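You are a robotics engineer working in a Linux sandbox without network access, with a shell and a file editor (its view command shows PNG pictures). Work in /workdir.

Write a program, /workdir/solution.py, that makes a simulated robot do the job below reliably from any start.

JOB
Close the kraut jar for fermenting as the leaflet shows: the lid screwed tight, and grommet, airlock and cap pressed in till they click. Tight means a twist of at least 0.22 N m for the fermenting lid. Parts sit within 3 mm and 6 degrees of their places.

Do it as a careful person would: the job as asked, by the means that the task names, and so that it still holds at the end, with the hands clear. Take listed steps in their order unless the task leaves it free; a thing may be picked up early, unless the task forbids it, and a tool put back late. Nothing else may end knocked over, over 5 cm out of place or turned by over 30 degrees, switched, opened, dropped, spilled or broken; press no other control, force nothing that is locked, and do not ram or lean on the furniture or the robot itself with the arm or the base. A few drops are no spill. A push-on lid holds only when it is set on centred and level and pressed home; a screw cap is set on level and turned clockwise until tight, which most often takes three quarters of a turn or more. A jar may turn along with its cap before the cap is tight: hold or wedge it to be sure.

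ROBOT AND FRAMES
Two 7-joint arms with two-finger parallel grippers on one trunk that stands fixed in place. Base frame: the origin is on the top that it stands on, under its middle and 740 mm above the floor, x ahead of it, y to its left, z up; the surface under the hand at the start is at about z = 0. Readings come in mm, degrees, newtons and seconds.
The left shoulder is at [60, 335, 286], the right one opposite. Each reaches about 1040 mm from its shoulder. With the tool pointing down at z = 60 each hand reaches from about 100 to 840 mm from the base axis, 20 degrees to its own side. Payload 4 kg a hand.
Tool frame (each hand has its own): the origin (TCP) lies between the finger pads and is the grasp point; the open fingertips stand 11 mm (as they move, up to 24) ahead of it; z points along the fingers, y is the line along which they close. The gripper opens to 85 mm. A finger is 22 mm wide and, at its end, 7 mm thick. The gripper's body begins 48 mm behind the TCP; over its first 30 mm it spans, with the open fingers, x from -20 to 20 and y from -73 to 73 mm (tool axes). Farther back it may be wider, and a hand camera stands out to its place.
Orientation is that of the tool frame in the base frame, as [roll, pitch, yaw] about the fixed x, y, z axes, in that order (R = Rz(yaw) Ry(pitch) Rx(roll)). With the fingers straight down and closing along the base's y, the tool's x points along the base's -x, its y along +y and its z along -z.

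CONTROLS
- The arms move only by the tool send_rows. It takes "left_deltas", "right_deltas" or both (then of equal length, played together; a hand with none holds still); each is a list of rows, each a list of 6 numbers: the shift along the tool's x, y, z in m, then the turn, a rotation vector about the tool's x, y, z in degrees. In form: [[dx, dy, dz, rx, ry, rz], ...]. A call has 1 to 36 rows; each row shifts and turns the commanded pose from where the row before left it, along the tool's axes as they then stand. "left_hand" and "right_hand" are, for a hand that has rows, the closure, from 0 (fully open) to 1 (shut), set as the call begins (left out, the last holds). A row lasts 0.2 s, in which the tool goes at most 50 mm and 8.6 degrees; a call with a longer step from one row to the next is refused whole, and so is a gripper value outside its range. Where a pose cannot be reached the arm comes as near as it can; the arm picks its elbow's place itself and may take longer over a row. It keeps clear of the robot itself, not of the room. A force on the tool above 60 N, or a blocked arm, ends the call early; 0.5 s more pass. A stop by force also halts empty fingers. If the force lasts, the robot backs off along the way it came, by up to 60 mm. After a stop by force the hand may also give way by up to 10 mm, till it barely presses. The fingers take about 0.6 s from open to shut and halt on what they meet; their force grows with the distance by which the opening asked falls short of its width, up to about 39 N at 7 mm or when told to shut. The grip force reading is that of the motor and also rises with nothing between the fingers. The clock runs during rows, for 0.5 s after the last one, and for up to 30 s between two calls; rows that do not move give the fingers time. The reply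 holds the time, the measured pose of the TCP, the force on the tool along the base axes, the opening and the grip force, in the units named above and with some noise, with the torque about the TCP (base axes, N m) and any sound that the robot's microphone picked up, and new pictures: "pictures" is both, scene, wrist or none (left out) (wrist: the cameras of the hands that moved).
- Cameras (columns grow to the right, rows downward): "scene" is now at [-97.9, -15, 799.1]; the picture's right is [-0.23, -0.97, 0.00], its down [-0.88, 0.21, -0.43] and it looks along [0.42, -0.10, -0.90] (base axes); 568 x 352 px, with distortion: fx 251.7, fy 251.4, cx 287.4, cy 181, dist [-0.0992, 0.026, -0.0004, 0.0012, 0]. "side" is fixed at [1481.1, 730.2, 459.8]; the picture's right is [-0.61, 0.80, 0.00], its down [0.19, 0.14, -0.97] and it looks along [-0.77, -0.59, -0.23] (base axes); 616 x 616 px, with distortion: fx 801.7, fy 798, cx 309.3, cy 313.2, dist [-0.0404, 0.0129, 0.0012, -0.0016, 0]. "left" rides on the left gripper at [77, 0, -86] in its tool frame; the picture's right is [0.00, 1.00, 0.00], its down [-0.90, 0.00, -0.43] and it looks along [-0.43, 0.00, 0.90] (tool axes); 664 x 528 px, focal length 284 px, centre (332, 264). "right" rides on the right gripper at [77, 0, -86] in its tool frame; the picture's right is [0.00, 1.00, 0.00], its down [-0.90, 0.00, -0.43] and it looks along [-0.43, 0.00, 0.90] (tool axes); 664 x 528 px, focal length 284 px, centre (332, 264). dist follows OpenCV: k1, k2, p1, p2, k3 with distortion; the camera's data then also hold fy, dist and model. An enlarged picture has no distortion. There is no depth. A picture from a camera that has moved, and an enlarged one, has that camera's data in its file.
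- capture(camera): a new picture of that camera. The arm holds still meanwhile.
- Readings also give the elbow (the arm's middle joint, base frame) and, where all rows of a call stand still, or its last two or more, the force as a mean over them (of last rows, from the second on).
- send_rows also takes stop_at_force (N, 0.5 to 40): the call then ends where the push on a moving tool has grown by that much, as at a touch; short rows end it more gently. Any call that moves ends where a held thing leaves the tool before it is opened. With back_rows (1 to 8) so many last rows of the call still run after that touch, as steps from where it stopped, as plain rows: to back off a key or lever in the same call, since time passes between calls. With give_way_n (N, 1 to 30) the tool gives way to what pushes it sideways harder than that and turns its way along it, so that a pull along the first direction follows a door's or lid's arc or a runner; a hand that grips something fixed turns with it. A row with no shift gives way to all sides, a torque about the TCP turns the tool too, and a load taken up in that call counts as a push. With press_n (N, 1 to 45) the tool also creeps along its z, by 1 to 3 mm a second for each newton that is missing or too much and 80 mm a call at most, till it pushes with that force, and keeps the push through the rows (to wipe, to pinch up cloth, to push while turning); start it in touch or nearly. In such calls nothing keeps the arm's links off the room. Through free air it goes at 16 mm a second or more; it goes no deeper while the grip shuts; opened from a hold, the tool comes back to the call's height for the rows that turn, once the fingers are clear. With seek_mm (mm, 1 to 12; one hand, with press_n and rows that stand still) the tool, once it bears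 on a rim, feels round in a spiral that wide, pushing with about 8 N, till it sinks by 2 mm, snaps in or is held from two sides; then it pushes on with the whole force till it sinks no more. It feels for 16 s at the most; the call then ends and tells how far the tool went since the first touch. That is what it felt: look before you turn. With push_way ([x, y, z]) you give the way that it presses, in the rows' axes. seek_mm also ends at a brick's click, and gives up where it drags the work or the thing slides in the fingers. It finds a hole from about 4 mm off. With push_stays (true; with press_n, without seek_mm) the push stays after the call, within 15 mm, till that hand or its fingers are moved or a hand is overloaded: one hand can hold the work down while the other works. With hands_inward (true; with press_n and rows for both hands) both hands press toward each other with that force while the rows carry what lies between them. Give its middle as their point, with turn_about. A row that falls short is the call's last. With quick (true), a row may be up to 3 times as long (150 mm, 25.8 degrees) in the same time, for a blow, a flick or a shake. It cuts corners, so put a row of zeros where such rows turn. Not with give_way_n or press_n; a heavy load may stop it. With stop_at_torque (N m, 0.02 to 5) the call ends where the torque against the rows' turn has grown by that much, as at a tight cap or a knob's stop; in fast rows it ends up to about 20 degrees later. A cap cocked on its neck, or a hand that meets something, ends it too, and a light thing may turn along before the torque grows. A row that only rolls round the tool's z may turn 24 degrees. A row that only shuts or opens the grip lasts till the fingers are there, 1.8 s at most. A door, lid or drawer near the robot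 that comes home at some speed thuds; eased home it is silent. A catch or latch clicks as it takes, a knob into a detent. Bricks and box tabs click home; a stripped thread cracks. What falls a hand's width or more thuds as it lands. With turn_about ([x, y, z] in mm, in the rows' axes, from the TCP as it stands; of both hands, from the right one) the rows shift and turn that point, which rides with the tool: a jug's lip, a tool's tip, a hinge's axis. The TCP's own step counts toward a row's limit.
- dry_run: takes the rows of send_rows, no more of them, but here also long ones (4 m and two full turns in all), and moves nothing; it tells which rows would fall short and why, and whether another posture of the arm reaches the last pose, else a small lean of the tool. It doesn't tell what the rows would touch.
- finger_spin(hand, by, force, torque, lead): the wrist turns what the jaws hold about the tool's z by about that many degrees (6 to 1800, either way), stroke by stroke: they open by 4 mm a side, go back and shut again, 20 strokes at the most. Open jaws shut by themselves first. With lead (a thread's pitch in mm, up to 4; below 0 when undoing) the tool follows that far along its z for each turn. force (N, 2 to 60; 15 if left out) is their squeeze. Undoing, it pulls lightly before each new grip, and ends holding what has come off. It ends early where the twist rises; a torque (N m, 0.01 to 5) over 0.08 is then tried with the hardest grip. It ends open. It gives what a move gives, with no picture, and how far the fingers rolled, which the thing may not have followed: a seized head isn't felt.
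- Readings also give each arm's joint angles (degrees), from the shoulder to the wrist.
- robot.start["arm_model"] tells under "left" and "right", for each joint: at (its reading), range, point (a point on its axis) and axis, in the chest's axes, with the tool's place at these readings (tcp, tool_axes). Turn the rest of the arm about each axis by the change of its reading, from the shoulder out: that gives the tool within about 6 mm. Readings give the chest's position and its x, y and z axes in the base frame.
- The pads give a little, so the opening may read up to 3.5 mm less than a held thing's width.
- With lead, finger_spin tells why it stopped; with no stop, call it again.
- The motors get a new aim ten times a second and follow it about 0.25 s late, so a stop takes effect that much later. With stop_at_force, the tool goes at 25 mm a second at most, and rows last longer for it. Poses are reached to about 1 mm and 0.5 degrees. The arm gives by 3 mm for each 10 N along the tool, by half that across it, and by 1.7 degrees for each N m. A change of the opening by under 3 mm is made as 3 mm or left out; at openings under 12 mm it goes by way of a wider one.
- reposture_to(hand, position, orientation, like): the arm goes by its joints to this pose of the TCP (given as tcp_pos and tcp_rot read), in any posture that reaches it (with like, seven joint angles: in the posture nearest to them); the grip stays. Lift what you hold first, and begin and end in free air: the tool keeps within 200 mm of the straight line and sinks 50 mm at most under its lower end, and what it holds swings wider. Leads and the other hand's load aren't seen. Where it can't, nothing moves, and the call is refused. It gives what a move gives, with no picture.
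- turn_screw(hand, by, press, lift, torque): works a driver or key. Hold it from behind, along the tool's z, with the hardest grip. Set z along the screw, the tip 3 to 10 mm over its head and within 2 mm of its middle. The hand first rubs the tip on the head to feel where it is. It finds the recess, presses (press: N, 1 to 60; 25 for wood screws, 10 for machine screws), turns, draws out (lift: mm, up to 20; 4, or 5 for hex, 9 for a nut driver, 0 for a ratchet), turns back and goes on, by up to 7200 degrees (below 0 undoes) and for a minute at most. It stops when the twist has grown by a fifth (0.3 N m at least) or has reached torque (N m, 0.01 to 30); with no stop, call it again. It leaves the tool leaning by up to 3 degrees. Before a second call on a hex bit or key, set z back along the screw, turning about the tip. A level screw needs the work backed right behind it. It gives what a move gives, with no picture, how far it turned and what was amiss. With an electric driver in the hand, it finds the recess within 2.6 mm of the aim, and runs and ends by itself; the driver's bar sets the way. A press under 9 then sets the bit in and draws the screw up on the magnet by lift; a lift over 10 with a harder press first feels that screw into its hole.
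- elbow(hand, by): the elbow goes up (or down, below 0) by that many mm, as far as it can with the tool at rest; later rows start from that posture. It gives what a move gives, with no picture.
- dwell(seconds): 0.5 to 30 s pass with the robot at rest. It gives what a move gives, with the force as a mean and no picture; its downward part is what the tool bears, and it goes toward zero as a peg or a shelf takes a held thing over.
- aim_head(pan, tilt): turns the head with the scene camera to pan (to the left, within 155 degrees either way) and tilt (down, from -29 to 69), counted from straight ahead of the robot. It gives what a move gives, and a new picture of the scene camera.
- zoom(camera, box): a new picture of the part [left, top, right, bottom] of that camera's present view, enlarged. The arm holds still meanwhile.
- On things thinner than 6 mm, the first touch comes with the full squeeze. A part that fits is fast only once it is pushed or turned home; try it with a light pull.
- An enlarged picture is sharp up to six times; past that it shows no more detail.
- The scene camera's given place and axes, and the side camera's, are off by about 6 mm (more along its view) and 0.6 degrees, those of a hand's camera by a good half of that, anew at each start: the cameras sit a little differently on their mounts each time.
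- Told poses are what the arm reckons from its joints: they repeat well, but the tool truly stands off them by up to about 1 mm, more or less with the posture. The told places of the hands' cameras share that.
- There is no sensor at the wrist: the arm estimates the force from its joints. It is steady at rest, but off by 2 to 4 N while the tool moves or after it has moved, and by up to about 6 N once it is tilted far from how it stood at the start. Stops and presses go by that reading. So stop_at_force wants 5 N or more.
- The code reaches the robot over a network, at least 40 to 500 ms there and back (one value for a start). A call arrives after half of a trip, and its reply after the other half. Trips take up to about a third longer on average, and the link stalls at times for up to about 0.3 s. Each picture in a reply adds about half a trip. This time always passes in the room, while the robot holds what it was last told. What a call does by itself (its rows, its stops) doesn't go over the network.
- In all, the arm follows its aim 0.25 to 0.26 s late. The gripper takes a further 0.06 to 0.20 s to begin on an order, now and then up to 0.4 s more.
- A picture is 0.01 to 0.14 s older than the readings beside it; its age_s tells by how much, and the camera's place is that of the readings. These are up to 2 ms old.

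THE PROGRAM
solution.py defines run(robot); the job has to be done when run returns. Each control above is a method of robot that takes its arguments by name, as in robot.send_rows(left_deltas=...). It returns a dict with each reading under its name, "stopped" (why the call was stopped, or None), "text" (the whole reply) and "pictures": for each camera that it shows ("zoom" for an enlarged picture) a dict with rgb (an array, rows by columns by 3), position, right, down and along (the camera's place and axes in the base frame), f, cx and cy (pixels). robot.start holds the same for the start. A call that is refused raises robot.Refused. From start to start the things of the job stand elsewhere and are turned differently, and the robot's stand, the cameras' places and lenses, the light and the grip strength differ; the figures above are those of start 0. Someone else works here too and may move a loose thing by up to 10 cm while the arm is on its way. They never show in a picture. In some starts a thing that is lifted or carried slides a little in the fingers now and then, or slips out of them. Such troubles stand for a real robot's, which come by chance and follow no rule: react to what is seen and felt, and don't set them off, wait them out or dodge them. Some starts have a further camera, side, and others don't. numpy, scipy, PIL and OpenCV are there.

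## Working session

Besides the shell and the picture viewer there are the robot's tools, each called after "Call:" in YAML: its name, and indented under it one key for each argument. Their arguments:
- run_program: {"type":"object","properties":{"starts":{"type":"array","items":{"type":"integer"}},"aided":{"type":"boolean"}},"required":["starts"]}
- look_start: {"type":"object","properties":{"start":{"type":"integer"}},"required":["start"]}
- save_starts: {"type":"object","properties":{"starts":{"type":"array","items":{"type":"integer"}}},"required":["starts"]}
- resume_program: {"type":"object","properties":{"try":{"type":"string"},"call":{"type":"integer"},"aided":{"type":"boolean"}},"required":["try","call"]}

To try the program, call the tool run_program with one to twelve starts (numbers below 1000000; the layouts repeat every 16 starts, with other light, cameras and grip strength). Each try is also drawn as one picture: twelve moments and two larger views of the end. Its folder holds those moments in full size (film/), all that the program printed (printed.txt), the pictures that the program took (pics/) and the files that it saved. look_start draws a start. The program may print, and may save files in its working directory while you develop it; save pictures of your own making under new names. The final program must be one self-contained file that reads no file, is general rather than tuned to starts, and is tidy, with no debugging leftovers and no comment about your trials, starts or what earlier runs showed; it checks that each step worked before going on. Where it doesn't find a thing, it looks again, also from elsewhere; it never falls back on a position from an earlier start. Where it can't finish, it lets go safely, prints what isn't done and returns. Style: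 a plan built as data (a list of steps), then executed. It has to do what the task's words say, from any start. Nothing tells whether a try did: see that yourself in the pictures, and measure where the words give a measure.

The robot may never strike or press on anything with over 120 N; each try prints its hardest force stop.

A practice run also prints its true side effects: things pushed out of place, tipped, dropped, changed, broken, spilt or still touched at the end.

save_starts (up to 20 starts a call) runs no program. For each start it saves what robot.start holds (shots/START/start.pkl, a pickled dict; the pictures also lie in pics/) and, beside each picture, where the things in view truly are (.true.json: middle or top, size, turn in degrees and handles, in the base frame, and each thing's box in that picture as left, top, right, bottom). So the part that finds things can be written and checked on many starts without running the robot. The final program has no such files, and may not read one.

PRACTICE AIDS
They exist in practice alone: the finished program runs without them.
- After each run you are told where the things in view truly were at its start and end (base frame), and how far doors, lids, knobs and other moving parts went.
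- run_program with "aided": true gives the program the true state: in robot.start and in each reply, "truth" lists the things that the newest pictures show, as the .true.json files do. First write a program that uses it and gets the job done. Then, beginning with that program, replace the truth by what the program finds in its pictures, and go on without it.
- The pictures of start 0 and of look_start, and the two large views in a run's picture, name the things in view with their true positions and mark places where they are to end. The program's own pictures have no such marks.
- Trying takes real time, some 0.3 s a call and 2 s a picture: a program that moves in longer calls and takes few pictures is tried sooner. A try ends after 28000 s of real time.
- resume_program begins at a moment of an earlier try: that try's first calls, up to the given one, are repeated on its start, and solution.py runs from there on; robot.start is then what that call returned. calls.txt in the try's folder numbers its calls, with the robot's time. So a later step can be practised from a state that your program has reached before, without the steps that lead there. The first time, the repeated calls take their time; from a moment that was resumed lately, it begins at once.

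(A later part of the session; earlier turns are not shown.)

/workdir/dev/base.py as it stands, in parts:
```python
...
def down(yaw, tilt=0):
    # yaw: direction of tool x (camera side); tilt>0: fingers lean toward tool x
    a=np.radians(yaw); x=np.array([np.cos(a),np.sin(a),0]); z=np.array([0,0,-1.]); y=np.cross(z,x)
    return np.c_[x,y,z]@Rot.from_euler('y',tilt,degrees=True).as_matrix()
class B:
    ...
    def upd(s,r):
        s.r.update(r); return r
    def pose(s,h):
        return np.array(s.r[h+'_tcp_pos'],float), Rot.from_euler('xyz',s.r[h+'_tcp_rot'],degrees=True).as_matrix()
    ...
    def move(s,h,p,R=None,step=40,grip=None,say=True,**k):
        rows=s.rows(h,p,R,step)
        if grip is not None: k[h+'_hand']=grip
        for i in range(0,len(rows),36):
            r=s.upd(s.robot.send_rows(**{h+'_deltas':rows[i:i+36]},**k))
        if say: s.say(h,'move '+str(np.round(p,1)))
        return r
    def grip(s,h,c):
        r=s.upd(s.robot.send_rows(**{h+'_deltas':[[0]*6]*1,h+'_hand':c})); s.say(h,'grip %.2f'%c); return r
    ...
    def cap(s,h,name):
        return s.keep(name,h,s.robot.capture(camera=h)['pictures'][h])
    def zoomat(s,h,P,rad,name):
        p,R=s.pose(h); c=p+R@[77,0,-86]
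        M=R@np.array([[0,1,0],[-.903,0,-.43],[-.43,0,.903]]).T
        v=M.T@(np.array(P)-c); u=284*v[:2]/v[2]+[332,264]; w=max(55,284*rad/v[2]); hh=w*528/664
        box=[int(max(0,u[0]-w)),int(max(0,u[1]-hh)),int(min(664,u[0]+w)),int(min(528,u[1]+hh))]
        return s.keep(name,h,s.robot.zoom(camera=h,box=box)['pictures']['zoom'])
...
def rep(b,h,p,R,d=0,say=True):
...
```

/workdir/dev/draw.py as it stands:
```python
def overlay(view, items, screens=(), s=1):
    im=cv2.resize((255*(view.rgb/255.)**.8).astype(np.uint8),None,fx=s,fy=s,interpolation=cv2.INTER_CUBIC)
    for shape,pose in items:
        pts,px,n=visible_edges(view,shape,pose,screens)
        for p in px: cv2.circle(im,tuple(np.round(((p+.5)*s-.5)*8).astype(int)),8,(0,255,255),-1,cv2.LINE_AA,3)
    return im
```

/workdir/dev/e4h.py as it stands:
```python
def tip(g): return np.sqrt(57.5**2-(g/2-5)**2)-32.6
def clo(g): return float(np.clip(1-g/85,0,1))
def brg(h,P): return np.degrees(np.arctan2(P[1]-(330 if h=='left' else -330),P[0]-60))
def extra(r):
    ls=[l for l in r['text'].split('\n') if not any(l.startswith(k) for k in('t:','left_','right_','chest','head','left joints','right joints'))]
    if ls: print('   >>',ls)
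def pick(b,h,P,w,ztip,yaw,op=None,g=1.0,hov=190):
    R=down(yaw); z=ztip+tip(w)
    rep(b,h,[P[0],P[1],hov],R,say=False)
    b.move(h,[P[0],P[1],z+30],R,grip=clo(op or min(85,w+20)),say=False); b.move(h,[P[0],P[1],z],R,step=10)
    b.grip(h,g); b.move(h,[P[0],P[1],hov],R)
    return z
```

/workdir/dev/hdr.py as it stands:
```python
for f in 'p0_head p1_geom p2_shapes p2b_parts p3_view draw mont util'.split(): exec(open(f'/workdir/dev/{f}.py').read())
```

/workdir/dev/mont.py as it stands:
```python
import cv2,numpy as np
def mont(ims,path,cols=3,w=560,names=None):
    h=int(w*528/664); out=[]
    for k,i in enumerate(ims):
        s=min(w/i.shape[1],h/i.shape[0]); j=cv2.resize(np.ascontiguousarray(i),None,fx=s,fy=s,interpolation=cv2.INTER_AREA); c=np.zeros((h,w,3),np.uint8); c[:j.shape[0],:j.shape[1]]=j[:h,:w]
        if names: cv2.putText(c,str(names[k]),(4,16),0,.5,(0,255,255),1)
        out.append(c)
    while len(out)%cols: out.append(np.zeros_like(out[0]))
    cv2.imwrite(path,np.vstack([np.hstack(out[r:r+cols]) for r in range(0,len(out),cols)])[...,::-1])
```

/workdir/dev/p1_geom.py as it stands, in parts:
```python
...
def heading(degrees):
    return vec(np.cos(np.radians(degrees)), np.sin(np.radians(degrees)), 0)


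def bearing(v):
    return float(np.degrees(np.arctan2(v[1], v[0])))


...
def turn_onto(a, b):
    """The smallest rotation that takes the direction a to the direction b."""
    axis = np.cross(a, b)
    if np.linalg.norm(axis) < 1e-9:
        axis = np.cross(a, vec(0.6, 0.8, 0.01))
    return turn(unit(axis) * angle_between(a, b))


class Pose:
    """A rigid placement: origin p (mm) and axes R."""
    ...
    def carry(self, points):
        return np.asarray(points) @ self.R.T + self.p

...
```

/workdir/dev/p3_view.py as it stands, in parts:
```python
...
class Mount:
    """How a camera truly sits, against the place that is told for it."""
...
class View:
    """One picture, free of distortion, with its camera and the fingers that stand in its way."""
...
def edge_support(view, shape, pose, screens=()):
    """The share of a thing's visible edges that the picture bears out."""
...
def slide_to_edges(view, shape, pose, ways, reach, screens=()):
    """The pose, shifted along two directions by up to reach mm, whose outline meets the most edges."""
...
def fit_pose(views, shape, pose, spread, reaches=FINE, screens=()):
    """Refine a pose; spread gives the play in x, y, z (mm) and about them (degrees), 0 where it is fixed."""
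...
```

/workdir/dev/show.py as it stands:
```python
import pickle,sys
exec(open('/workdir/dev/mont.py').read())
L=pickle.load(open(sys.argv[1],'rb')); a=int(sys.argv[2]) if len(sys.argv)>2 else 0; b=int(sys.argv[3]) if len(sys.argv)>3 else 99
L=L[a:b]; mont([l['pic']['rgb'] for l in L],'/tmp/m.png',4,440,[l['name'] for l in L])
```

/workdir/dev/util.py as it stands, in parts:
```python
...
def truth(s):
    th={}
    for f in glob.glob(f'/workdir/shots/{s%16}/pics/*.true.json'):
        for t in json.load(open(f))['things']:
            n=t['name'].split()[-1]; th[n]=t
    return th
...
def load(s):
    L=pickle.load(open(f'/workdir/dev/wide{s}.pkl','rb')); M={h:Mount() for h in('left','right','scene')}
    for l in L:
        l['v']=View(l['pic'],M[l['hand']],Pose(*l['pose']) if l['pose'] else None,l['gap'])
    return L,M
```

```bash
cd /workdir; cut -c1-400 runs/010_start7/printed.txt | head -8; tail -16 runs/010_start7/calls.txt
```

```text
turn t 102.6 [438.4, -10.0, 173.2] [179.9, -0.1, -41.8] F [-2.1, -1.5, 5.1] T [0.03, 0.0, -0.03] gap 46.1 43.6 q [46.3, 32.3, 9.7, 88.3, -5.9, 60.0, -76.9] el [220.2, -171.0, 641.2] 
grip 0.29 t 103.9 [438.2, -9.9, 173.1] [179.9, -0.1, -41.8] F [-0.3, -0.1, -2.2] T [0.11, -0.08, -0.06] gap 59.9 0.1 q [46.3, 32.3, 9.7, 88.3, -5.9, 60.0, -76.9] el [220.2, -171.0, 641.2] 
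move [438.2  -9.9 173. ] t 104.7 [438.7, -9.8, 169.8] [179.9, -0.1, -41.8] F [-0.6, 1.9, -1.6] T [-0.22, -0.2, 0.01] gap 59.9 0.1 q [46.3, 32.6, 9.7, 88.6, -5.9, 59.5, -76.9] el [221.0, -170.1, 640.1] 
spin t 160.0 [437.3, -9.9, 165.1] [179.7, -0.2, 44.3] F [-0.2, 0.7, -2.9] T [-0.09, -0.1, -0.1] gap 68.8 0.0 q [35.3, 33.0, -8.0, 89.1, 5.5, 58.1, -0.6] el [249.0, -203.0, 639.0] the twist at the wrist rose to the torque asked for
   >> ['fingers rolled: 507.0', 'strokes: 6', 'stopped: the twist at the wrist rose to the torque asked for']
['stopped', 'text', 't', 'chest position', 'chest axes', 'head pan, tilt', 'fingers rolled', 'strokes', 'truth', 'pictures']
grip 1.00 t 161.8 [437.4, -9.9, 165.1] [179.6, -0.2, 44.3] F [-0.1, 0.8, -2.7] T [-0.1, -0.04, -0.11] gap 45.5 43.2 q [35.3, 33.0, -8.0, 89.0, 5.5, 58.1, -0.6] el [249.0, -202.0, 638.9] 
turn t 163.1 [437.4, -9.9, 165.1] [179.6, -0.2, 43.0] F [0.1, 1.4, -1.2] T [-0.24, -0.11, 0.06] gap 45.5 43.1 q [35.5, 32.9, -7.7, 89.1, 5.3, 58.1, -1.7] el [249.0, -202.0, 638.9] 
60 96.2 s capture
61 97.6 s send_rows
62 100.5 s send_rows
63 100.6 s capture
64 102.6 s send_rows
65 103.9 s send_rows
66 104.7 s send_rows
67 160.0 s finger_spin
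68 160.1 s capture
69 161.8 s send_rows
70 163.1 s send_rows
71 164.5 s send_rows
72 165.8 s send_rows
73 167.0 s send_rows
74 168.2 s send_rows
75 168.2 s capture
```

```bash
cd /workdir/dev
cat > /tmp/a.py <<'E'
exec(open('/workdir/dev/hdr.py').read())
L=pickle.load(open('/workdir/runs/009_start7/log.pkl','rb')); M=Mount(); out=[]
l=L[3]; v=View(l['pic'],M,Pose(*l['pose']),l['gap']); sh=SHAPES['cup']; res=[]
for y in range(0,360,15):
    ax=heading(y); p=Pose(vec(163,-17,19)-35*ax,turn_onto(UP,ax))
    p=slide_to_edges(v,sh,p,LEVEL,10); p=fit_pose([v],sh,p,[3,3,0,0,0,10],(3,2,1.5,1,.6,.4,.4)); res.append((edge_support(v,sh,p),y,p))
res.sort(key=lambda r:-r[0])
for s,y,p in res[:3]: print(s,y,p.p,p.carry(sh.middle),bearing(p.z))
E
python3 /tmp/a.py
```

```text
0.8349449038505554 180 [203.18 -16.89  19.  ] [168.26 -14.44  19.  ] 175.99186002233844
0.8318501710891724 75 [153.37 -64.58  19.  ] [155.38 -29.64  19.  ] 86.70654615917937
0.8286759853363037 165 [203.26 -16.94  19.  ] [168.35 -14.42  19.  ] 175.86377283340283
```

```bash
cd /workdir/dev; ls ../runs; cat > /tmp/a.py <<'E'
exec(open('/workdir/dev/hdr.py').read())
L=pickle.load(open('/workdir/runs/009_start7/log.pkl','rb')); M=Mount(); out=[]
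l=L[3]; v=View(l['pic'],M,Pose(*l['pose']),l['gap']); sh=SHAPES['cup']
for y,p0 in ((176,(203.2,-16.9)),(86.7,(153.4,-64.6))):
    p=Pose([*p0,19],turn_onto(UP,heading(y))); out.append(overlay(v,[(sh,p)],s=4)[1400:2000,1000:1700])
mont(out,'/tmp/m.png',2,400); print(truth(7)['cup'])
E
python3 /tmp/a.py
```

```text
002_start0
003_start0
004_start0
005_start0
006_start0
006_start1
006_start18
006_start20
006_start35
006_start9
007_start7
008_start7
009_start7
010_start7
{'name': 'airlock cup', 'centre': [163.0, -17.0, 19.0], 'size': [39.0, 39.0, 70.0], 'yaw': -70.0, 'tilt': 90, 'foot_top_z': [0.0, 39.0]}
```

View /tmp/m.png

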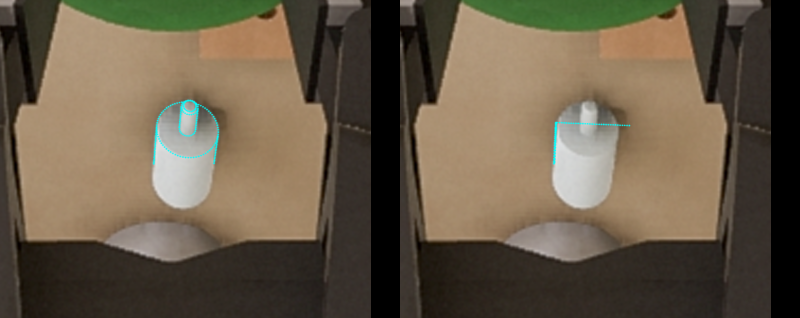

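```bash
cd /workdir/dev; cat > e5.py <<'E'
def press(b,h,fs,**k):
    for f in fs:
        r=b.upd(b.robot.send_rows(**{h+'_deltas':[[0]*6]*5},press_n=f,**k)); print('  press',f,r[h+'_tcp_pos'],r[h+'_mean force'],r[h+'_finger_gap'],[(k_,r[k_]) for k_ in r if not k_.startswith(('left_','right_','chest','head','text','truth','pictures','t'))]); extra(r)
def run(robot):
    b=B(robot); h='right'; R=down(0); J=np.array([438,-10.3,0])
    z=pick(b,h,[360,-213],28,11,0,hov=230); b.cap(h,'grommet held')
    rep(b,h,[J[0],J[1],250],R); b.cap(h,'g over')
    b.move(h,[J[0],J[1],z+166],R,step=20,say=False)
    b.move(h,[J[0],J[1],z+145],R,step=2,stop_at_force=6); b.cap(h,'g on'); print('base z',b.pose(h)[0][2]-z,z)
    press(b,h,(8,14,20,28,36))
    b.grip(h,clo(45)); b.move(h,[J[0],J[1],260],R); b.zoomat(h,[J[0],J[1],165],40,'g done')
    rep(b,h,[300,-290,400],R,say=False)
    h='left'; ax=np.array([np.cos(np.radians(176)),np.sin(np.radians(176)),0]); C=np.array([199,-17,19])+45*ax
    z=pick(b,h,C,38,6,-4,hov=300); b.cap(h,'cup held')
    Rh=down(-4); p0=np.array([C[0],C[1],z]); stem=Rh.T@(np.array([199,-17,19])-p0); print('stem in tool',stem)
    a=np.radians(105); zt=-np.array([np.cos(a),np.sin(a),0]); xt=np.array([0,0,-1.]); R=np.c_[xt,np.cross(zt,xt),zt]
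    at=lambda zz: J+[0,0,zz]-R@stem
    rep(b,h,[350,150,380],down(0))
    rep(b,h,at(240),R); b.move(h,at(180),R,step=20); b.cap(h,'cup over'); b.zoomat(h,J+[0,0,175],40,'cup over')
E
cat base.py e4h.py e5.py > ../solution.py
```

```text
(no output)
```

Call:
resume_program:
  try: "010_start7"
  call: 75
  aided: true

```text
start 7: the program ran to its end; ended at 218 s after 31 calls; force stops 0; side effects: kraut lock is still touched; picture: runs/011_start7/film.png
truly, at the start (base frame, mm): stemmed press plate middle [478.0, 188.0, 20.0], turned 165.0 degrees; stoneware weight middle [448.0, 100.0, 13.0], turned 160.0 degrees; lip seal middle [556.0, -165.0, 6.0], turned -84.0 degrees; airlock bell middle [412.0, -116.0, 16.0], turned -3.0 degrees; fermenting lid middle [698.0, -13.0, 19.0], turned 40.0 degrees; rubber grommet middle [360.0, -213.0, 10.0], turned 0.0 degrees; airlock cup middle [163.0, -17.0, 19.0], turned -70.0 degrees; airlock cap middle [353.0, 133.0, 7.0], turned -91.0 degrees; fermenting jar leaflet middle [627.0, -342.0, 133.0], turned -180.0 degrees; square kraut jar middle [438.0, -10.0, 68.0], turned 180.0 degrees; airlock block middle [278.0, -60.0, 12.0], turned 180.0 degrees
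truly, at the end (base frame, mm): stemmed press plate middle [437.0, -10.0, 105.0], turned 164.0 degrees; stoneware weight middle [437.0, -10.0, 102.0], turned 162.0 degrees; airlock bell middle [412.0, -116.0, 16.0], turned -3.0 degrees; fermenting lid middle [438.0, -10.0, 141.0], turned -150.0 degrees; rubber grommet middle [438.0, -10.0, 160.0], turned 0.0 degrees; airlock cup middle [437.0, -11.0, 215.0], turned 108.0 degrees; airlock cap middle [353.0, 133.0, 7.0], turned -91.0 degrees; square kraut jar middle [438.0, -10.0, 68.0], turned 178.0 degrees; airlock block middle [278.0, -60.0, 12.0], turned 180.0 degrees; fermenting jar leaflet middle [627.0, -342.0, 133.0], turned -180.0 degrees
9] 28.4 [('stopped', None), ("right joints allow a turn about the tool's z of", [180.0, -260.0])]
  press 20 [438.5, -9.3, 185.7] [-5.9, -2.89, 19.1] 28.4 [('stopped', None), ("right joints allow a turn about the tool's z of", [180.0, -260.0])]
  press 28 [438.1, -9.3, 184.7] [-8.36, -3.19, 25.71] 28.4 [('stopped', None), ("right joints allow a turn about the tool's z of", [180.0, -260.0]), ('heard', 'snap')]
   >> ['heard: snap']
  press 36 [438.4, -9.5, 183.5] [-9.77, -3.66, 34.71] 28.4 [('stopped', None), ("right joints allow a turn about the tool's z of", [180.0, -260.0])]
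grip 0.47 t 191.4 [438.3, -9.7, 183.5] [-179.7, -0.4, 0.1] F [-1.0, 1.4, -1.1] T [-0.24, -0.1, 0.01] gap 45.2 0.1 q [39.1, 31.3, -1.7, 87.7, 1.1, 60.5, -40.9] el [233.0, -195.9, 644.9] 
move [438.  -10.3 260. ] t 192.5 [438.2, -11.1, 238.9] [179.7, 0.4, -0.4] F [-2.1, 0.7, -1.8] T [-0.07, -0.36, -0.08] gap 45.2 0.1 q [38.9, 28.7, -1.7, 81.1, 0.8, 70.7, -41.1] el [219.9, -206.9, 655.0] 
move [154.1 -13.9  29.2] t 202.9 [153.9, -13.7, 29.8] [179.8, -0.4, -3.8] F [-1.0, -0.1, -0.7] T [-0.01, -0.24, 0.1] gap 58.0 0.1 q [74.3, 34.7, -0.7, 123.7, 1.8, 21.3, -72.7] el [129.9, 101.1, 632.2] 
grip 1.00 t 204.6 [153.9, -13.6, 30.0] [179.8, -0.4, -3.8] F [-1.0, -0.2, -0.6] T [0.0, -0.27, 0.1] gap 38.3 43.8 q [74.3, 34.7, -0.6, 123.8, 1.9, 21.3, -72.8] el [129.9, 101.1, 632.2] 
move [154.1 -13.9 300. ] t 207.3 [154.9, -14.8, 299.8] [179.9, 0.0, -3.8] F [0.3, 0.2, -0.4] T [-0.07, 0.09, 0.0] gap 38.3 43.8 q [72.1, 7.9, -2.5, 99.4, 0.3, 72.7, -70.9] el [83.1, 277.0, 703.1] 
stem in tool [45.    0.   10.17]
rep [350 150 380] like [ 32.   4.  -0.  89.   0.  87. -32.] dt 2.8 t 210.1 [350.5, 150.4, 379.3] [179.9, 0.1, -0.1] F [-1.9, -0.5, -0.3] T [-0.04, -0.48, -0.14] gap 38.3 43.9 q [36.6, 3.6, 5.6, 89.4, -0.4, 87.0, -30.9] el [84.9, 317.9, 706.0] 
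rep [435.  -0. 285.] like [   6.   42.   -0.  135. -111.   89.   -3.] dt 6.7 t 216.8 [435.3, -0.7, 284.3] [-125.9, 89.9, 159.2] F [3.4, 2.2, -2.2] T [-0.37, -0.21, -0.49] gap 38.3 43.8 q [6.5, 41.9, 0.7, 135.5, -111.2, 89.3, -2.8] el [340.0, 303.0, 599.0] 
move [435.4  -0.5 225. ] t 218.1 [435.2, -0.7, 225.0] [-126.8, 90.0, 158.3] F [4.4, 3.2, -1.4] T [-0.2, -0.02, -0.65] gap 38.3 44.0 q [6.4, 53.3, 0.5, 134.4, -111.1, 93.0, 6.8] el [396.0, 298.0, 537.1]
```

```bash
cd /workdir/dev; R=$(ls -d ../runs/* | tail -1); cut -c1-260 $R/printed.txt | head -18; tail -2 $R/calls.txt; python3 show.py $R/log.pkl
```

```text
move [ 360.  -213.    35.2] t 173.5 [360.7, -212.7, 35.2] [179.9, -0.2, 0.1] F [-0.5, 0.5, -2.2] T [0.03, -0.09, 0.08] gap 47.5 0.0 q [21.3, 31.9, 0.1, 129.6, 0.2, 18.3, -21.3] el [269.1, -254.0, 643.1] 
grip 1.00 t 174.6 [360.5, -212.7, 35.3] [-180.0, -0.2, 0.1] F [-1.5, 1.3, -0.4] T [-0.11, -0.25, 0.07] gap 17.6 43.7 q [21.3, 31.9, 0.1, 129.7, 0.2, 18.2, -21.3] el [269.1, -254.0, 643.1] 
move [ 360 -213  230] t 176.2 [359.7, -213.7, 229.6] [-180.0, 0.0, 0.0] F [-1.3, 0.6, -1.9] T [-0.06, -0.18, -0.1] gap 17.6 43.5 q [20.8, 7.3, -0.3, 114.2, 0.1, 58.5, -21.1] el [112.1, -315.9, 703.0] 
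rep [438. -10. 250.] like [ 40.  28.   0.  80.   0.  72. -40.] dt 2.3 t 178.5 [437.6, -9.9, 249.4] [179.9, 0.0, 0.1] F [-0.1, 0.0, -1.9] T [-0.01, 0.11, 0.12] gap 17.6 44.1 q [39.1, 28.0, -1.7, 80.4, 0.9, 71.7, -40.8] el [215.9, -209.9, 658.2] 
move [438.  -10.3 180.2] t 182.0 [438.2, -9.5, 190.7] [-180.0, 0.0, 0.0] F [-0.3, 1.7, -2.9] T [-0.08, 0.06, 0.14] gap 28.4 43.9 q [39.0, 31.1, -1.7, 86.5, 1.0, 62.3, -40.9] el [232.1, -197.2, 646.0] stopped in row 8 (right hand): the force on the tool changed
base z 155.5087154573873 35.1912845426127
  press 8 [438.4, -9.7, 186.0] [-2.57, 0.07, 5.81] 28.4 [('stopped', None), ("right joints allow a turn about the tool's z of", [180.0, -260.0])]
  press 14 [438.5, -9.5, 185.8] [-4.41, -1.63, 13.39] 28.4 [('stopped', None), ("right joints allow a turn about the tool's z of", [180.0, -260.0])]
  press 20 [438.5, -9.3, 185.7] [-5.9, -2.89, 19.1] 28.4 [('stopped', None), ("right joints allow a turn about the tool's z of", [180.0, -260.0])]
  press 28 [438.1, -9.3, 184.7] [-8.36, -3.19, 25.71] 28.4 [('stopped', None), ("right joints allow a turn about the tool's z of", [180.0, -260.0]), ('heard', 'snap')]
   >> ['heard: snap']
  press 36 [438.4, -9.5, 183.5] [-9.77, -3.66, 34.71] 28.4 [('stopped', None), ("right joints allow a turn about the tool's z of", [180.0, -260.0])]
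grip 0.47 t 191.4 [438.3, -9.7, 183.5] [-179.7, -0.4, 0.1] F [-1.0, 1.4, -1.1] T [-0.24, -0.1, 0.01] gap 45.2 0.1 q [39.1, 31.3, -1.7, 87.7, 1.1, 60.5, -40.9] el [233.0, -195.9, 644.9] 
move [438.  -10.3 260. ] t 192.5 [438.2, -11.1, 238.9] [179.7, 0.4, -0.4] F [-2.1, 0.7, -1.8] T [-0.07, -0.36, -0.08] gap 45.2 0.1 q [38.9, 28.7, -1.7, 81.1, 0.8, 70.7, -41.1] el [219.9, -206.9, 655.0] 
move [154.1 -13.9  29.2] t 202.9 [153.9, -13.7, 29.8] [179.8, -0.4, -3.8] F [-1.0, -0.1, -0.7] T [-0.01, -0.24, 0.1] gap 58.0 0.1 q [74.3, 34.7, -0.7, 123.7, 1.8, 21.3, -72.7] el [129.9, 101.1, 632.2] 
grip 1.00 t 204.6 [153.9, -13.6, 30.0] [179.8, -0.4, -3.8] F [-1.0, -0.2, -0.6] T [0.0, -0.27, 0.1] gap 38.3 43.8 q [74.3, 34.7, -0.6, 123.8, 1.9, 21.3, -72.8] el [129.9, 101.1, 632.2] 
move [154.1 -13.9 300. ] t 207.3 [154.9, -14.8, 299.8] [179.9, 0.0, -3.8] F [0.3, 0.2, -0.4] T [-0.07, 0.09, 0.0] gap 38.3 43.8 q [72.1, 7.9, -2.5, 99.4, 0.3, 72.7, -70.9] el [83.1, 277.0, 703.1] 
stem in tool [45.    0.   10.17]
105 218.2 s capture
106 218.3 s zoom
```

View /tmp/m.png

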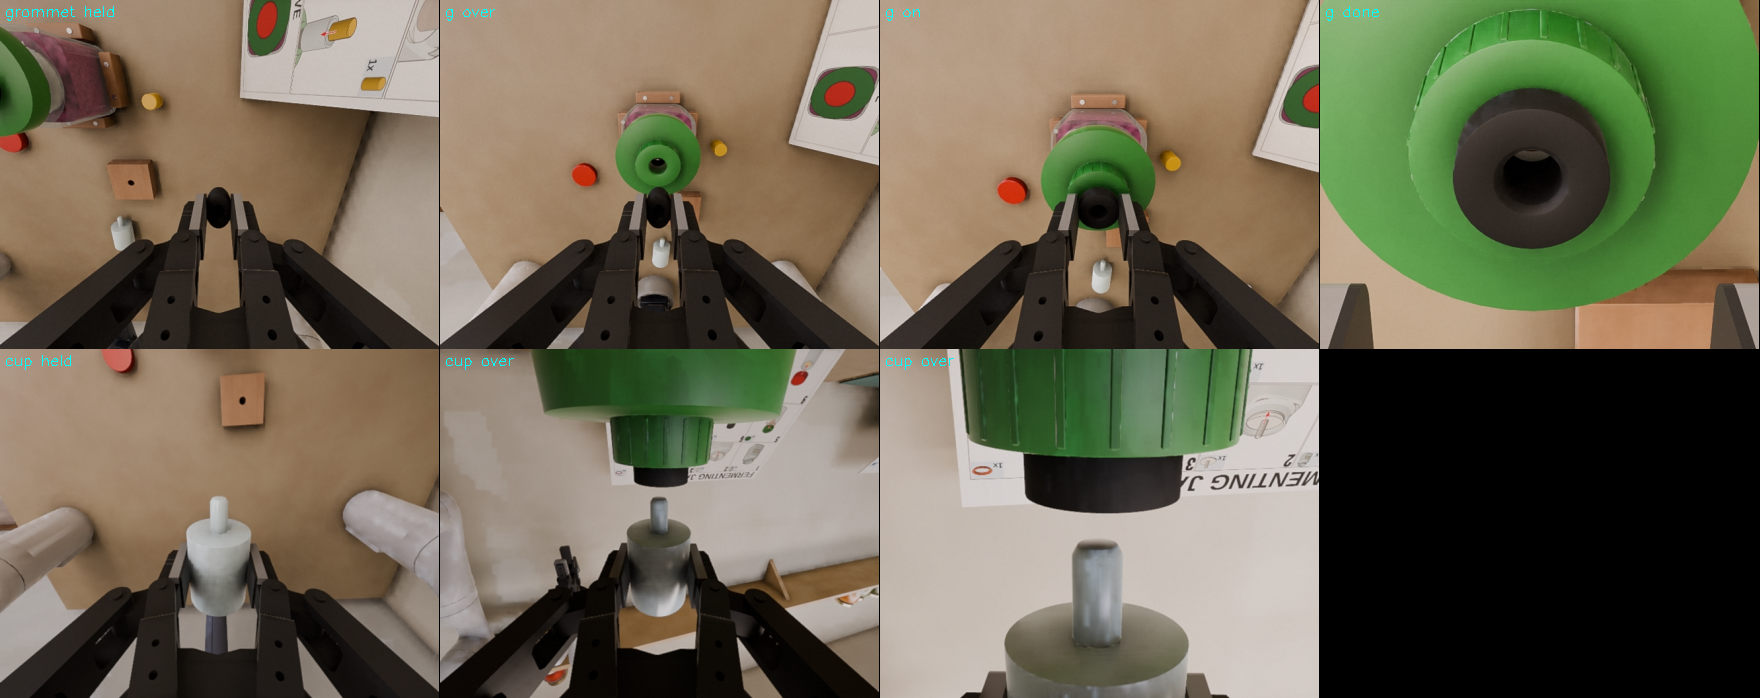

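```bash
cd /workdir/dev
sed -n '1,3p' e5.py >> e4h.py; cat > e5.py <<'E'
def run(robot):
    b=B(robot); h='left'; J=np.array([438,-10.3,0]); p,R=b.pose(h)
    b.move(h,p+[.7,.3,-30],R,step=2,stop_at_force=6); b.cap(h,'c on'); print('stem z',b.pose(h)[0][2]-45)
    press(b,h,(8,14,20,28,36),push_way=[1,0,0]); b.cap(h,'c in')
    b.grip(h,clo(70)); p,R=b.pose(h); b.move(h,p-R[:,2]*60+[0,0,10],R); b.cap(h,'c done'); b.move(h,p-R[:,2]*60+[0,0,110],R)
    rep(b,h,[300,290,400],down(0),say=False)
    h='right'; R=down(0)
    rep(b,h,[J[0],J[1],300],R,say=False);  b.zoomat(h,[J[0],J[1],205],40,'cup top')
    b.move(h,[J[0]-60,J[1],300],R,say=False);  b.zoomat(h,[J[0],J[1],205],40,'cup top')
    R=down(-90); rep(b,h,[412,-116,300],R,say=False)
    z=pick(b,h,[412,-116],22,24,-90,hov=300); b.cap(h,'bell held'); R=down(0)
    rep(b,h,[J[0],J[1],300],R,say=False); b.move(h,[J[0],J[1],z+228],R,say=False); b.cap(h,'b over')
    b.move(h,[J[0],J[1],z+190],R,step=2,stop_at_force=6); print('bell z',b.pose(h)[0][2]-z); b.cap(h,'b in')
    extra(b.grip(h,clo(32))); b.move(h,[J[0],J[1],300],R,say=False); b.zoomat(h,[J[0],J[1],215],40,'bell done')
    rep(b,h,[300,-290,400],R,say=False); h='left'
    z=pick(b,h,[353,133],46,3,0,hov=300); b.cap(h,'cap held')
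    rep(b,h,[J[0],J[1],300],R,say=False); b.move(h,[J[0],J[1],z+228],R,say=False)
    b.move(h,[J[0],J[1],z+205],R,step=2,stop_at_force=6); print('cap z',b.pose(h)[0][2]-z)
    press(b,h,(8,14,20,28,36))
    b.grip(h,clo(70)); b.move(h,[J[0],J[1],300],R,say=False); b.zoomat(h,[J[0],J[1],215],40,'cap done')
E
sed -i 's/,\[(k_,r\[k_\]).*\]); extra(r)/); extra(r)/' e4h.py; tail -3 e4h.py; cat base.py e4h.py e5.py > ../solution.py
```

```text
def press(b,h,fs,**k):
    for f in fs:
        r=b.upd(b.robot.send_rows(**{h+'_deltas':[[0]*6]*5},press_n=f,**k)); print('  press',f,r[h+'_tcp_pos'],r[h+'_mean force'],r[h+'_finger_gap']); extra(r)
```

Call:
resume_program:
  try: "011_start7"
  call: 106
  aided: true

```text
start 7: the program ran to its end; ended at 297 s after 50 calls; force stops 0; side effects: none; picture: runs/012_start7/film.png
truly, at the start (base frame, mm): stemmed press plate middle [478.0, 188.0, 20.0], turned 165.0 degrees; stoneware weight middle [448.0, 100.0, 13.0], turned 160.0 degrees; lip seal middle [556.0, -165.0, 6.0], turned -84.0 degrees; airlock bell middle [412.0, -116.0, 16.0], turned -3.0 degrees; fermenting lid middle [698.0, -13.0, 19.0], turned 40.0 degrees; rubber grommet middle [360.0, -213.0, 10.0], turned 0.0 degrees; airlock cup middle [163.0, -17.0, 19.0], turned -70.0 degrees; airlock cap middle [353.0, 133.0, 7.0], turned -91.0 degrees; fermenting jar leaflet middle [627.0, -342.0, 133.0], turned -180.0 degrees; square kraut jar middle [438.0, -10.0, 68.0], turned 180.0 degrees; airlock block middle [278.0, -60.0, 12.0], turned 180.0 degrees
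truly, at the end (base frame, mm): stemmed press plate middle [437.0, -10.0, 105.0], turned 164.0 degrees; stoneware weight middle [437.0, -10.0, 102.0], turned 162.0 degrees; airlock bell middle [438.0, -12.0, 201.0], turned 86.0 degrees; fermenting lid middle [438.0, -10.0, 141.0], turned -150.0 degrees; rubber grommet middle [438.0, -10.0, 160.0], turned 0.0 degrees; airlock cup middle [438.0, -10.0, 185.0], turned 108.0 degrees; airlock cap middle [438.0, -10.0, 217.0], turned -104.0 degrees; square kraut jar middle [438.0, -10.0, 68.0], turned 178.0 degrees; airlock block middle [278.0, -60.0, 12.0], turned 180.0 degrees; fermenting jar leaflet middle [627.0, -342.0, 133.0], turned -180.0 degrees
1.1, 112.4, -1.0, 31.5, -120.0] el [273.1, -204.0, 626.0] 
grip 1.00 t 251.4 [412.5, -115.5, 49.0] [-179.8, -0.1, -89.8] F [-0.4, 1.4, -3.0] T [-0.01, -0.11, -0.13] gap 22.0 43.6 q [32.0, 35.9, 1.1, 112.5, -1.0, 31.4, -120.1] el [271.9, -202.9, 626.2] 
move [ 412 -116  300] t 254.1 [412.5, -116.3, 299.4] [-180.0, 0.1, -89.9] F [-0.6, -1.2, -2.1] T [0.13, 0.01, -0.19] gap 22.0 43.5 q [31.8, 14.9, 1.0, 90.4, -0.3, 74.6, -120.6] el [154.9, -277.0, 691.8] 
move [438.  -10.3 238.6] t 265.3 [438.3, -10.8, 243.8] [179.8, 0.0, -0.2] F [-1.6, -0.1, 0.0] T [-0.05, -0.08, 0.07] gap 22.0 43.7 q [39.5, 28.2, -0.8, 80.9, 0.5, 71.0, -40.6] el [217.0, -206.9, 657.0] stopped in row 20 (right hand): the force on the tool changed by as much as was asked; the commanded pose now lies on the row's line, as far along as the tool got
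bell z 195.21390029036777
grip 0.62 t 266.4 [438.2, -10.8, 243.7] [179.8, 0.0, -0.1] F [-1.3, -0.1, -0.7] T [-0.03, -0.07, 0.06] gap 31.7 0.1 q [39.5, 28.3, -0.8, 80.9, 0.5, 71.0, -40.6] el [217.0, -206.9, 657.0] 
move [353. 133.  25.] t 275.8 [352.9, 133.4, 25.5] [-179.9, -0.1, 0.0] F [0.2, 1.0, 1.8] T [-0.19, -0.01, 0.14] gap 66.1 0.0 q [33.0, 35.3, -1.1, 124.3, 2.1, 20.4, -35.9] el [267.1, 202.0, 629.0] 
grip 1.00 t 277.4 [352.8, 133.4, 25.7] [-179.9, -0.1, 0.1] F [0.2, 0.9, 2.0] T [-0.15, 0.0, 0.14] gap 46.8 43.5 q [33.0, 35.2, -1.1, 124.3, 2.1, 20.4, -35.9] el [265.9, 201.9, 630.1] 
move [353 133 300] t 280.1 [353.6, 132.0, 299.3] [-179.9, -0.1, 0.0] F [-0.5, -0.5, 0.5] T [-0.09, -0.12, -0.1] gap 46.8 43.5 q [31.6, 7.4, -2.6, 100.0, 0.5, 72.5, -34.3] el [109.0, 306.0, 703.1] 
move [438.  -10.3 230. ] t 286.2 [438.3, -10.5, 244.4] [179.9, 0.3, 0.0] F [-0.8, -0.3, -0.2] T [-0.04, -0.16, -0.09] gap 45.2 38.6 q [40.9, 30.1, -1.4, 77.7, 0.5, 72.4, -42.2] el [223.0, 195.9, 649.9] stopped in row 8 (left hand): the force on the tool changed by as much as was asked; the commanded pose now lies on the row's line, as far along as the tool got
cap z 219.39001922725114
  press 8 [437.8, -10.4, 236.6] [-1.18, 1.93, 3.9] 45.2
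  press 14 [438.0, -10.5, 236.5] [-2.56, 3.78, 13.03] 45.2
  press 20 [438.1, -10.5, 236.4] [-4.09, 5.19, 19.0] 45.2
  press 28 [438.0, -10.4, 235.4] [-5.52, 6.62, 25.79] 45.2
   >> ['heard: snap']
  press 36 [437.9, -10.4, 235.4] [-7.91, 8.44, 34.76] 45.2
grip 0.18 t 295.5 [437.8, -10.3, 235.4] [179.9, -0.2, 0.1] F [-0.1, 1.5, 2.7] T [-0.19, -0.03, 0.08] gap 70.4 0.0 q [41.1, 30.1, -1.3, 79.4, 0.8, 70.3, -42.6] el [222.9, 195.0, 650.0]
```

```bash
cd /workdir/dev; R=$(ls -d ../runs/* | tail -1); cut -c1-150 $R/printed.txt | head -26; tail -2 $R/calls.txt; python3 show.py $R/log.pkl
```

```text
move [435.8  -0.4 195.1] t 220.9 [435.9, 0.3, 211.9] [121.8, 90.0, 46.9] F [4.9, 2.3, -0.6] T [-0.08, -0.04, -0.85] gap 38.3 44.0 q [6.2, 55.9, 0.5, 1
stem z 166.9
  press 8 [435.7, -0.1, 200.6] [3.9, 5.74, 1.25] 38.3
  press 14 [435.5, 0.2, 196.3] [2.43, 7.87, 10.25] 38.3
  press 20 [435.4, 0.4, 196.0] [2.16, 9.09, 18.86] 38.3
  press 28 [435.7, 0.2, 194.9] [2.03, 9.65, 25.29] 38.3
   >> ['heard: snap']
  press 36 [435.8, 0.1, 194.1] [0.97, 11.34, 34.22] 38.3
grip 0.18 t 230.4 [435.8, 0.2, 194.0] [9.1, 87.7, -66.1] F [3.1, 3.0, 0.2] T [-0.07, -0.07, -0.4] gap 70.0 0.0 q [5.5, 61.3, -0.4, 131.8, -109.6, 96.5
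move [420.5  58.2 201.6] t 231.4 [420.1, 56.6, 185.6] [52.3, 89.9, -22.8] F [5.2, 0.7, -1.9] T [-0.25, -0.18, -0.69] gap 70.0 0.0 q [-1.4, 61.5, 5.1, 
move [420.5  58.2 301.6] t 232.6 [419.9, 58.4, 302.5] [7.7, 88.0, -67.5] F [3.0, 0.9, -2.1] T [-0.25, -0.15, -0.57] gap 70.0 0.0 q [-1.4, 40.4, 5.8, 1
move [ 412.  -116.    48.6] t 250.2 [412.2, -115.9, 48.2] [-180.0, -0.1, -89.8] F [1.2, -0.5, -2.0] T [0.18, 0.13, -0.13] gap 42.5 0.1 q [31.9, 36.1, 
grip 1.00 t 251.4 [412.5, -115.5, 49.0] [-179.8, -0.1, -89.8] F [-0.4, 1.4, -3.0] T [-0.01, -0.11, -0.13] gap 22.0 43.6 q [32.0, 35.9, 1.1, 112.5, -1.
move [ 412 -116  300] t 254.1 [412.5, -116.3, 299.4] [-180.0, 0.1, -89.9] F [-0.6, -1.2, -2.1] T [0.13, 0.01, -0.19] gap 22.0 43.5 q [31.8, 14.9, 1.0,
move [438.  -10.3 238.6] t 265.3 [438.3, -10.8, 243.8] [179.8, 0.0, -0.2] F [-1.6, -0.1, 0.0] T [-0.05, -0.08, 0.07] gap 22.0 43.7 q [39.5, 28.2, -0.8
bell z 195.21390029036777
grip 0.62 t 266.4 [438.2, -10.8, 243.7] [179.8, 0.0, -0.1] F [-1.3, -0.1, -0.7] T [-0.03, -0.07, 0.06] gap 31.7 0.1 q [39.5, 28.3, -0.8, 80.9, 0.5, 71
move [353. 133.  25.] t 275.8 [352.9, 133.4, 25.5] [-179.9, -0.1, 0.0] F [0.2, 1.0, 1.8] T [-0.19, -0.01, 0.14] gap 66.1 0.0 q [33.0, 35.3, -1.1, 124.
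grip 1.00 t 277.4 [352.8, 133.4, 25.7] [-179.9, -0.1, 0.1] F [0.2, 0.9, 2.0] T [-0.15, 0.0, 0.14] gap 46.8 43.5 q [33.0, 35.2, -1.1, 124.3, 2.1, 20.4,
move [353 133 300] t 280.1 [353.6, 132.0, 299.3] [-179.9, -0.1, 0.0] F [-0.5, -0.5, 0.5] T [-0.09, -0.12, -0.1] gap 46.8 43.5 q [31.6, 7.4, -2.6, 100.
move [438.  -10.3 230. ] t 286.2 [438.3, -10.5, 244.4] [179.9, 0.3, 0.0] F [-0.8, -0.3, -0.2] T [-0.04, -0.16, -0.09] gap 45.2 38.6 q [40.9, 30.1, -1.
cap z 219.39001922725114
  press 8 [437.8, -10.4, 236.6] [-1.18, 1.93, 3.9] 45.2
  press 14 [438.0, -10.5, 236.5] [-2.56, 3.78, 13.03] 45.2
  press 20 [438.1, -10.5, 236.4] [-4.09, 5.19, 19.0] 45.2
  press 28 [438.0, -10.4, 235.4] [-5.52, 6.62, 25.79] 45.2
155 296.7 s send_rows
156 296.8 s zoom
```

View /tmp/m.png

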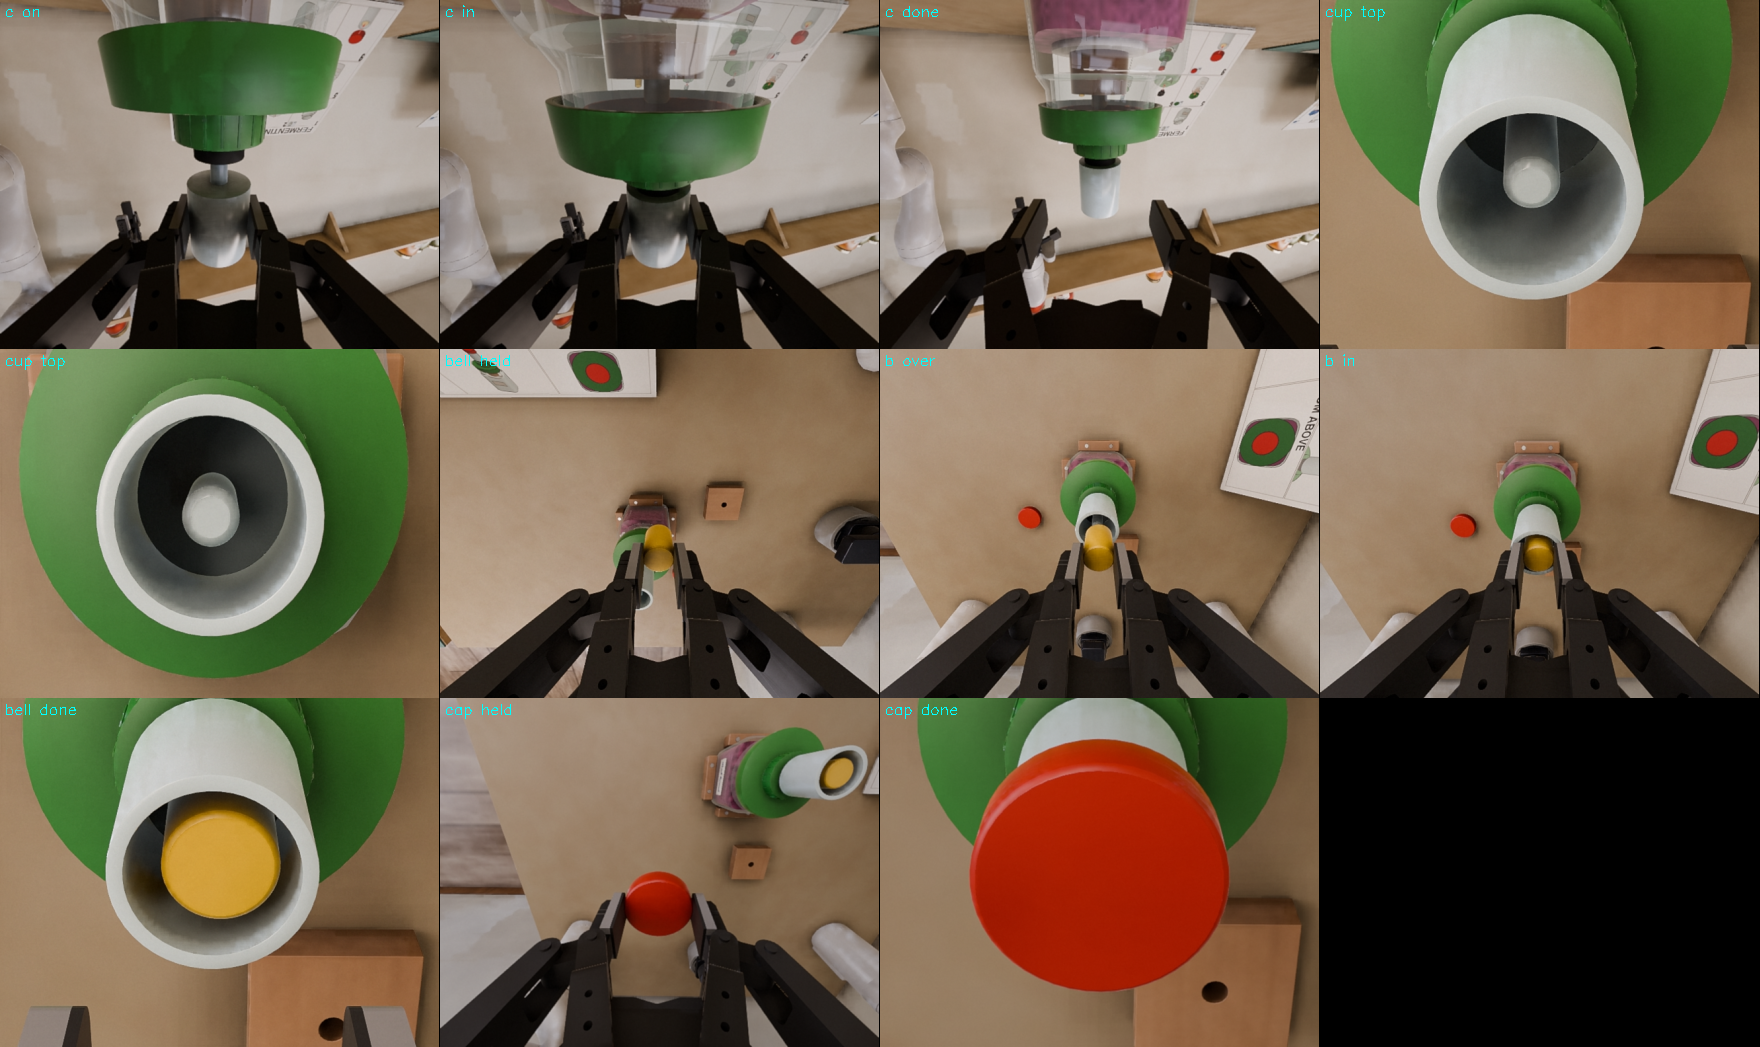

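```bash
cd /workdir/dev
grep -n . ../runs/011_start7/calls.txt | sed -n '76,96p' | tr '\n' ';'; cat > e5.py <<'E'
def run(robot):
    b=B(robot); h='right'; R=down(0); J=np.array([438,-10.3,0])
    def go(name,rows,**k):
        r=b.upd(robot.send_rows(right_deltas=rows,**k)); print(name,r['t'],r['right_tcp_pos'],r['right_wrist_force'],r.get('right_mean force'),r['right_finger_gap']); extra(r)
    Z=[0]*6
    go('press',[Z]*10,press_n=36)
    go('still',[Z]*3)
    go('still',[Z]*3)
    go('open',[Z],right_hand=clo(45))
    go('still',[Z]*3)
    go('up5',[[0,0,-.005,0,0,0]])
    go('still',[Z]*3)
    go('up20',[[0,0,-.02,0,0,0]])
    go('shut',[Z],right_hand=1)
    go('touch',[[0,0,.002,0,0,0]]*20,stop_at_force=6)
    go('press',[Z]*10,press_n=20)
    go('press',[Z]*10,press_n=30)
    go('press',[Z]*10,press_n=40)
    go('up20',[[0,0,-.02,0,0,0]])
    go('up20',[[0,0,-.02,0,0,0]])
E
cat base.py e4h.py e5.py > ../solution.py
```

```text
76:76 170.6 s reposture_to;77:77 172.1 s send_rows;78:78 173.5 s send_rows;79:79 174.6 s send_rows;80:80 176.2 s send_rows;81:81 176.2 s capture;82:82 178.5 s reposture_to;83:83 178.6 s capture;84:84 179.8 s send_rows;85:85 182.0 s send_rows;86:86 182.0 s capture;87:87 183.6 s send_rows;88:88 185.2 s send_rows;89:89 186.7 s send_rows;90:90 188.3 s send_rows;91:91 189.8 s send_rows;92:92 191.4 s send_rows;93:93 192.5 s send_rows;94:94 192.6 s zoom;95:95 195.1 s reposture_to;96:96 199.7 s reposture_to;
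```

Call:
resume_program:
  try: "011_start7"
  call: 86
  aided: true

```text
start 7: the program ran to its end; ended at 205 s after 15 calls; force stops 0; side effects: kraut grommet is still touched; picture: runs/013_start7/film.png
truly, at the start (base frame, mm): stemmed press plate middle [478.0, 188.0, 20.0], turned 165.0 degrees; stoneware weight middle [448.0, 100.0, 13.0], turned 160.0 degrees; lip seal middle [556.0, -165.0, 6.0], turned -84.0 degrees; airlock bell middle [412.0, -116.0, 16.0], turned -3.0 degrees; fermenting lid middle [698.0, -13.0, 19.0], turned 40.0 degrees; rubber grommet middle [360.0, -213.0, 10.0], turned 0.0 degrees; airlock cup middle [163.0, -17.0, 19.0], turned -70.0 degrees; airlock cap middle [353.0, 133.0, 7.0], turned -91.0 degrees; fermenting jar leaflet middle [627.0, -342.0, 133.0], turned -180.0 degrees; square kraut jar middle [438.0, -10.0, 68.0], turned 180.0 degrees; airlock block middle [278.0, -60.0, 12.0], turned 180.0 degrees
truly, at the end (base frame, mm): stemmed press plate middle [436.0, -11.0, 105.0], turned 165.0 degrees; stoneware weight middle [435.0, -11.0, 102.0], turned 163.0 degrees; airlock bell middle [412.0, -116.0, 16.0], turned -3.0 degrees; fermenting lid middle [438.0, -10.0, 141.0], turned -149.0 degrees; rubber grommet middle [437.0, -12.0, 175.0], turned 0.0 degrees; airlock cup middle [163.0, -17.0, 19.0], turned -70.0 degrees; airlock cap middle [353.0, 133.0, 7.0], turned -91.0 degrees; square kraut jar middle [438.0, -10.0, 68.0], turned 179.0 degrees; airlock block middle [278.0, -60.0, 12.0], turned 180.0 degrees; fermenting jar leaflet middle [627.0, -342.0, 133.0], turned -180.0 degrees
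press 184.6 [438.4, -9.5, 183.7] [-9.7, -4.7, 36.7] [-7.39, -3.15, 26.19] 28.4
   >> ['heard: snap']
still 185.8 [438.4, -9.5, 183.6] [-9.9, -4.6, 36.5] [-9.66, -4.75, 36.47] 28.4
still 186.9 [438.5, -9.5, 183.6] [-9.6, -4.8, 36.5] [-9.57, -4.67, 36.41] 28.4
open 188.5 [438.4, -9.6, 183.5] [-0.2, 0.5, 0.1] [-0.49, 0.84, 0.41] 45.2
still 189.7 [438.4, -9.6, 183.6] [-0.3, 0.4, -0.1] [-0.35, 0.47, 0.08] 45.2
up5 190.9 [438.8, -9.7, 180.5] [-5.0, -2.7, 20.0] None 43.9
still 192.1 [438.8, -9.7, 180.5] [-4.9, -2.5, 19.7] [-4.91, -2.66, 19.87] 43.9
up20 193.0 [438.2, -11.2, 187.6] [-1.3, -0.6, -2.4] None 44.8
   >> ['stopped in row 1 (right hand): the held thing left the tool; the commanded pose is now the measured one']
shut 194.1 [437.9, -9.5, 187.6] [-1.3, 2.7, -2.1] [-1.12, 1.65, -2.17] 28.4
touch 195.4 [438.0, -9.4, 187.6] [-1.2, 2.6, -1.8] None 28.4
   >> ["stopped in row 3 (right hand): the force on the tool changed by as much as was asked; the commanded pose now lies on the row's line, as far along as the tool got"]
press 197.9 [438.0, -9.4, 187.5] [-6.4, -0.2, 19.0] [-6.01, -0.05, 17.64] 28.4
press 200.5 [438.0, -9.5, 187.4] [-9.1, -2.7, 29.1] [-8.97, -2.78, 29.04] 28.4
press 203.1 [439.0, -9.4, 183.7] [-9.7, -4.1, 41.0] [-9.53, -3.9, 37.76] 28.4
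up20 203.8 [438.9, -9.6, 183.7] [-1.0, 2.5, 6.7] None 28.4
up20 204.7 [438.2, -11.6, 198.3] [-2.8, 0.1, -1.7] None 28.4
   >> ['heard: pop']
```

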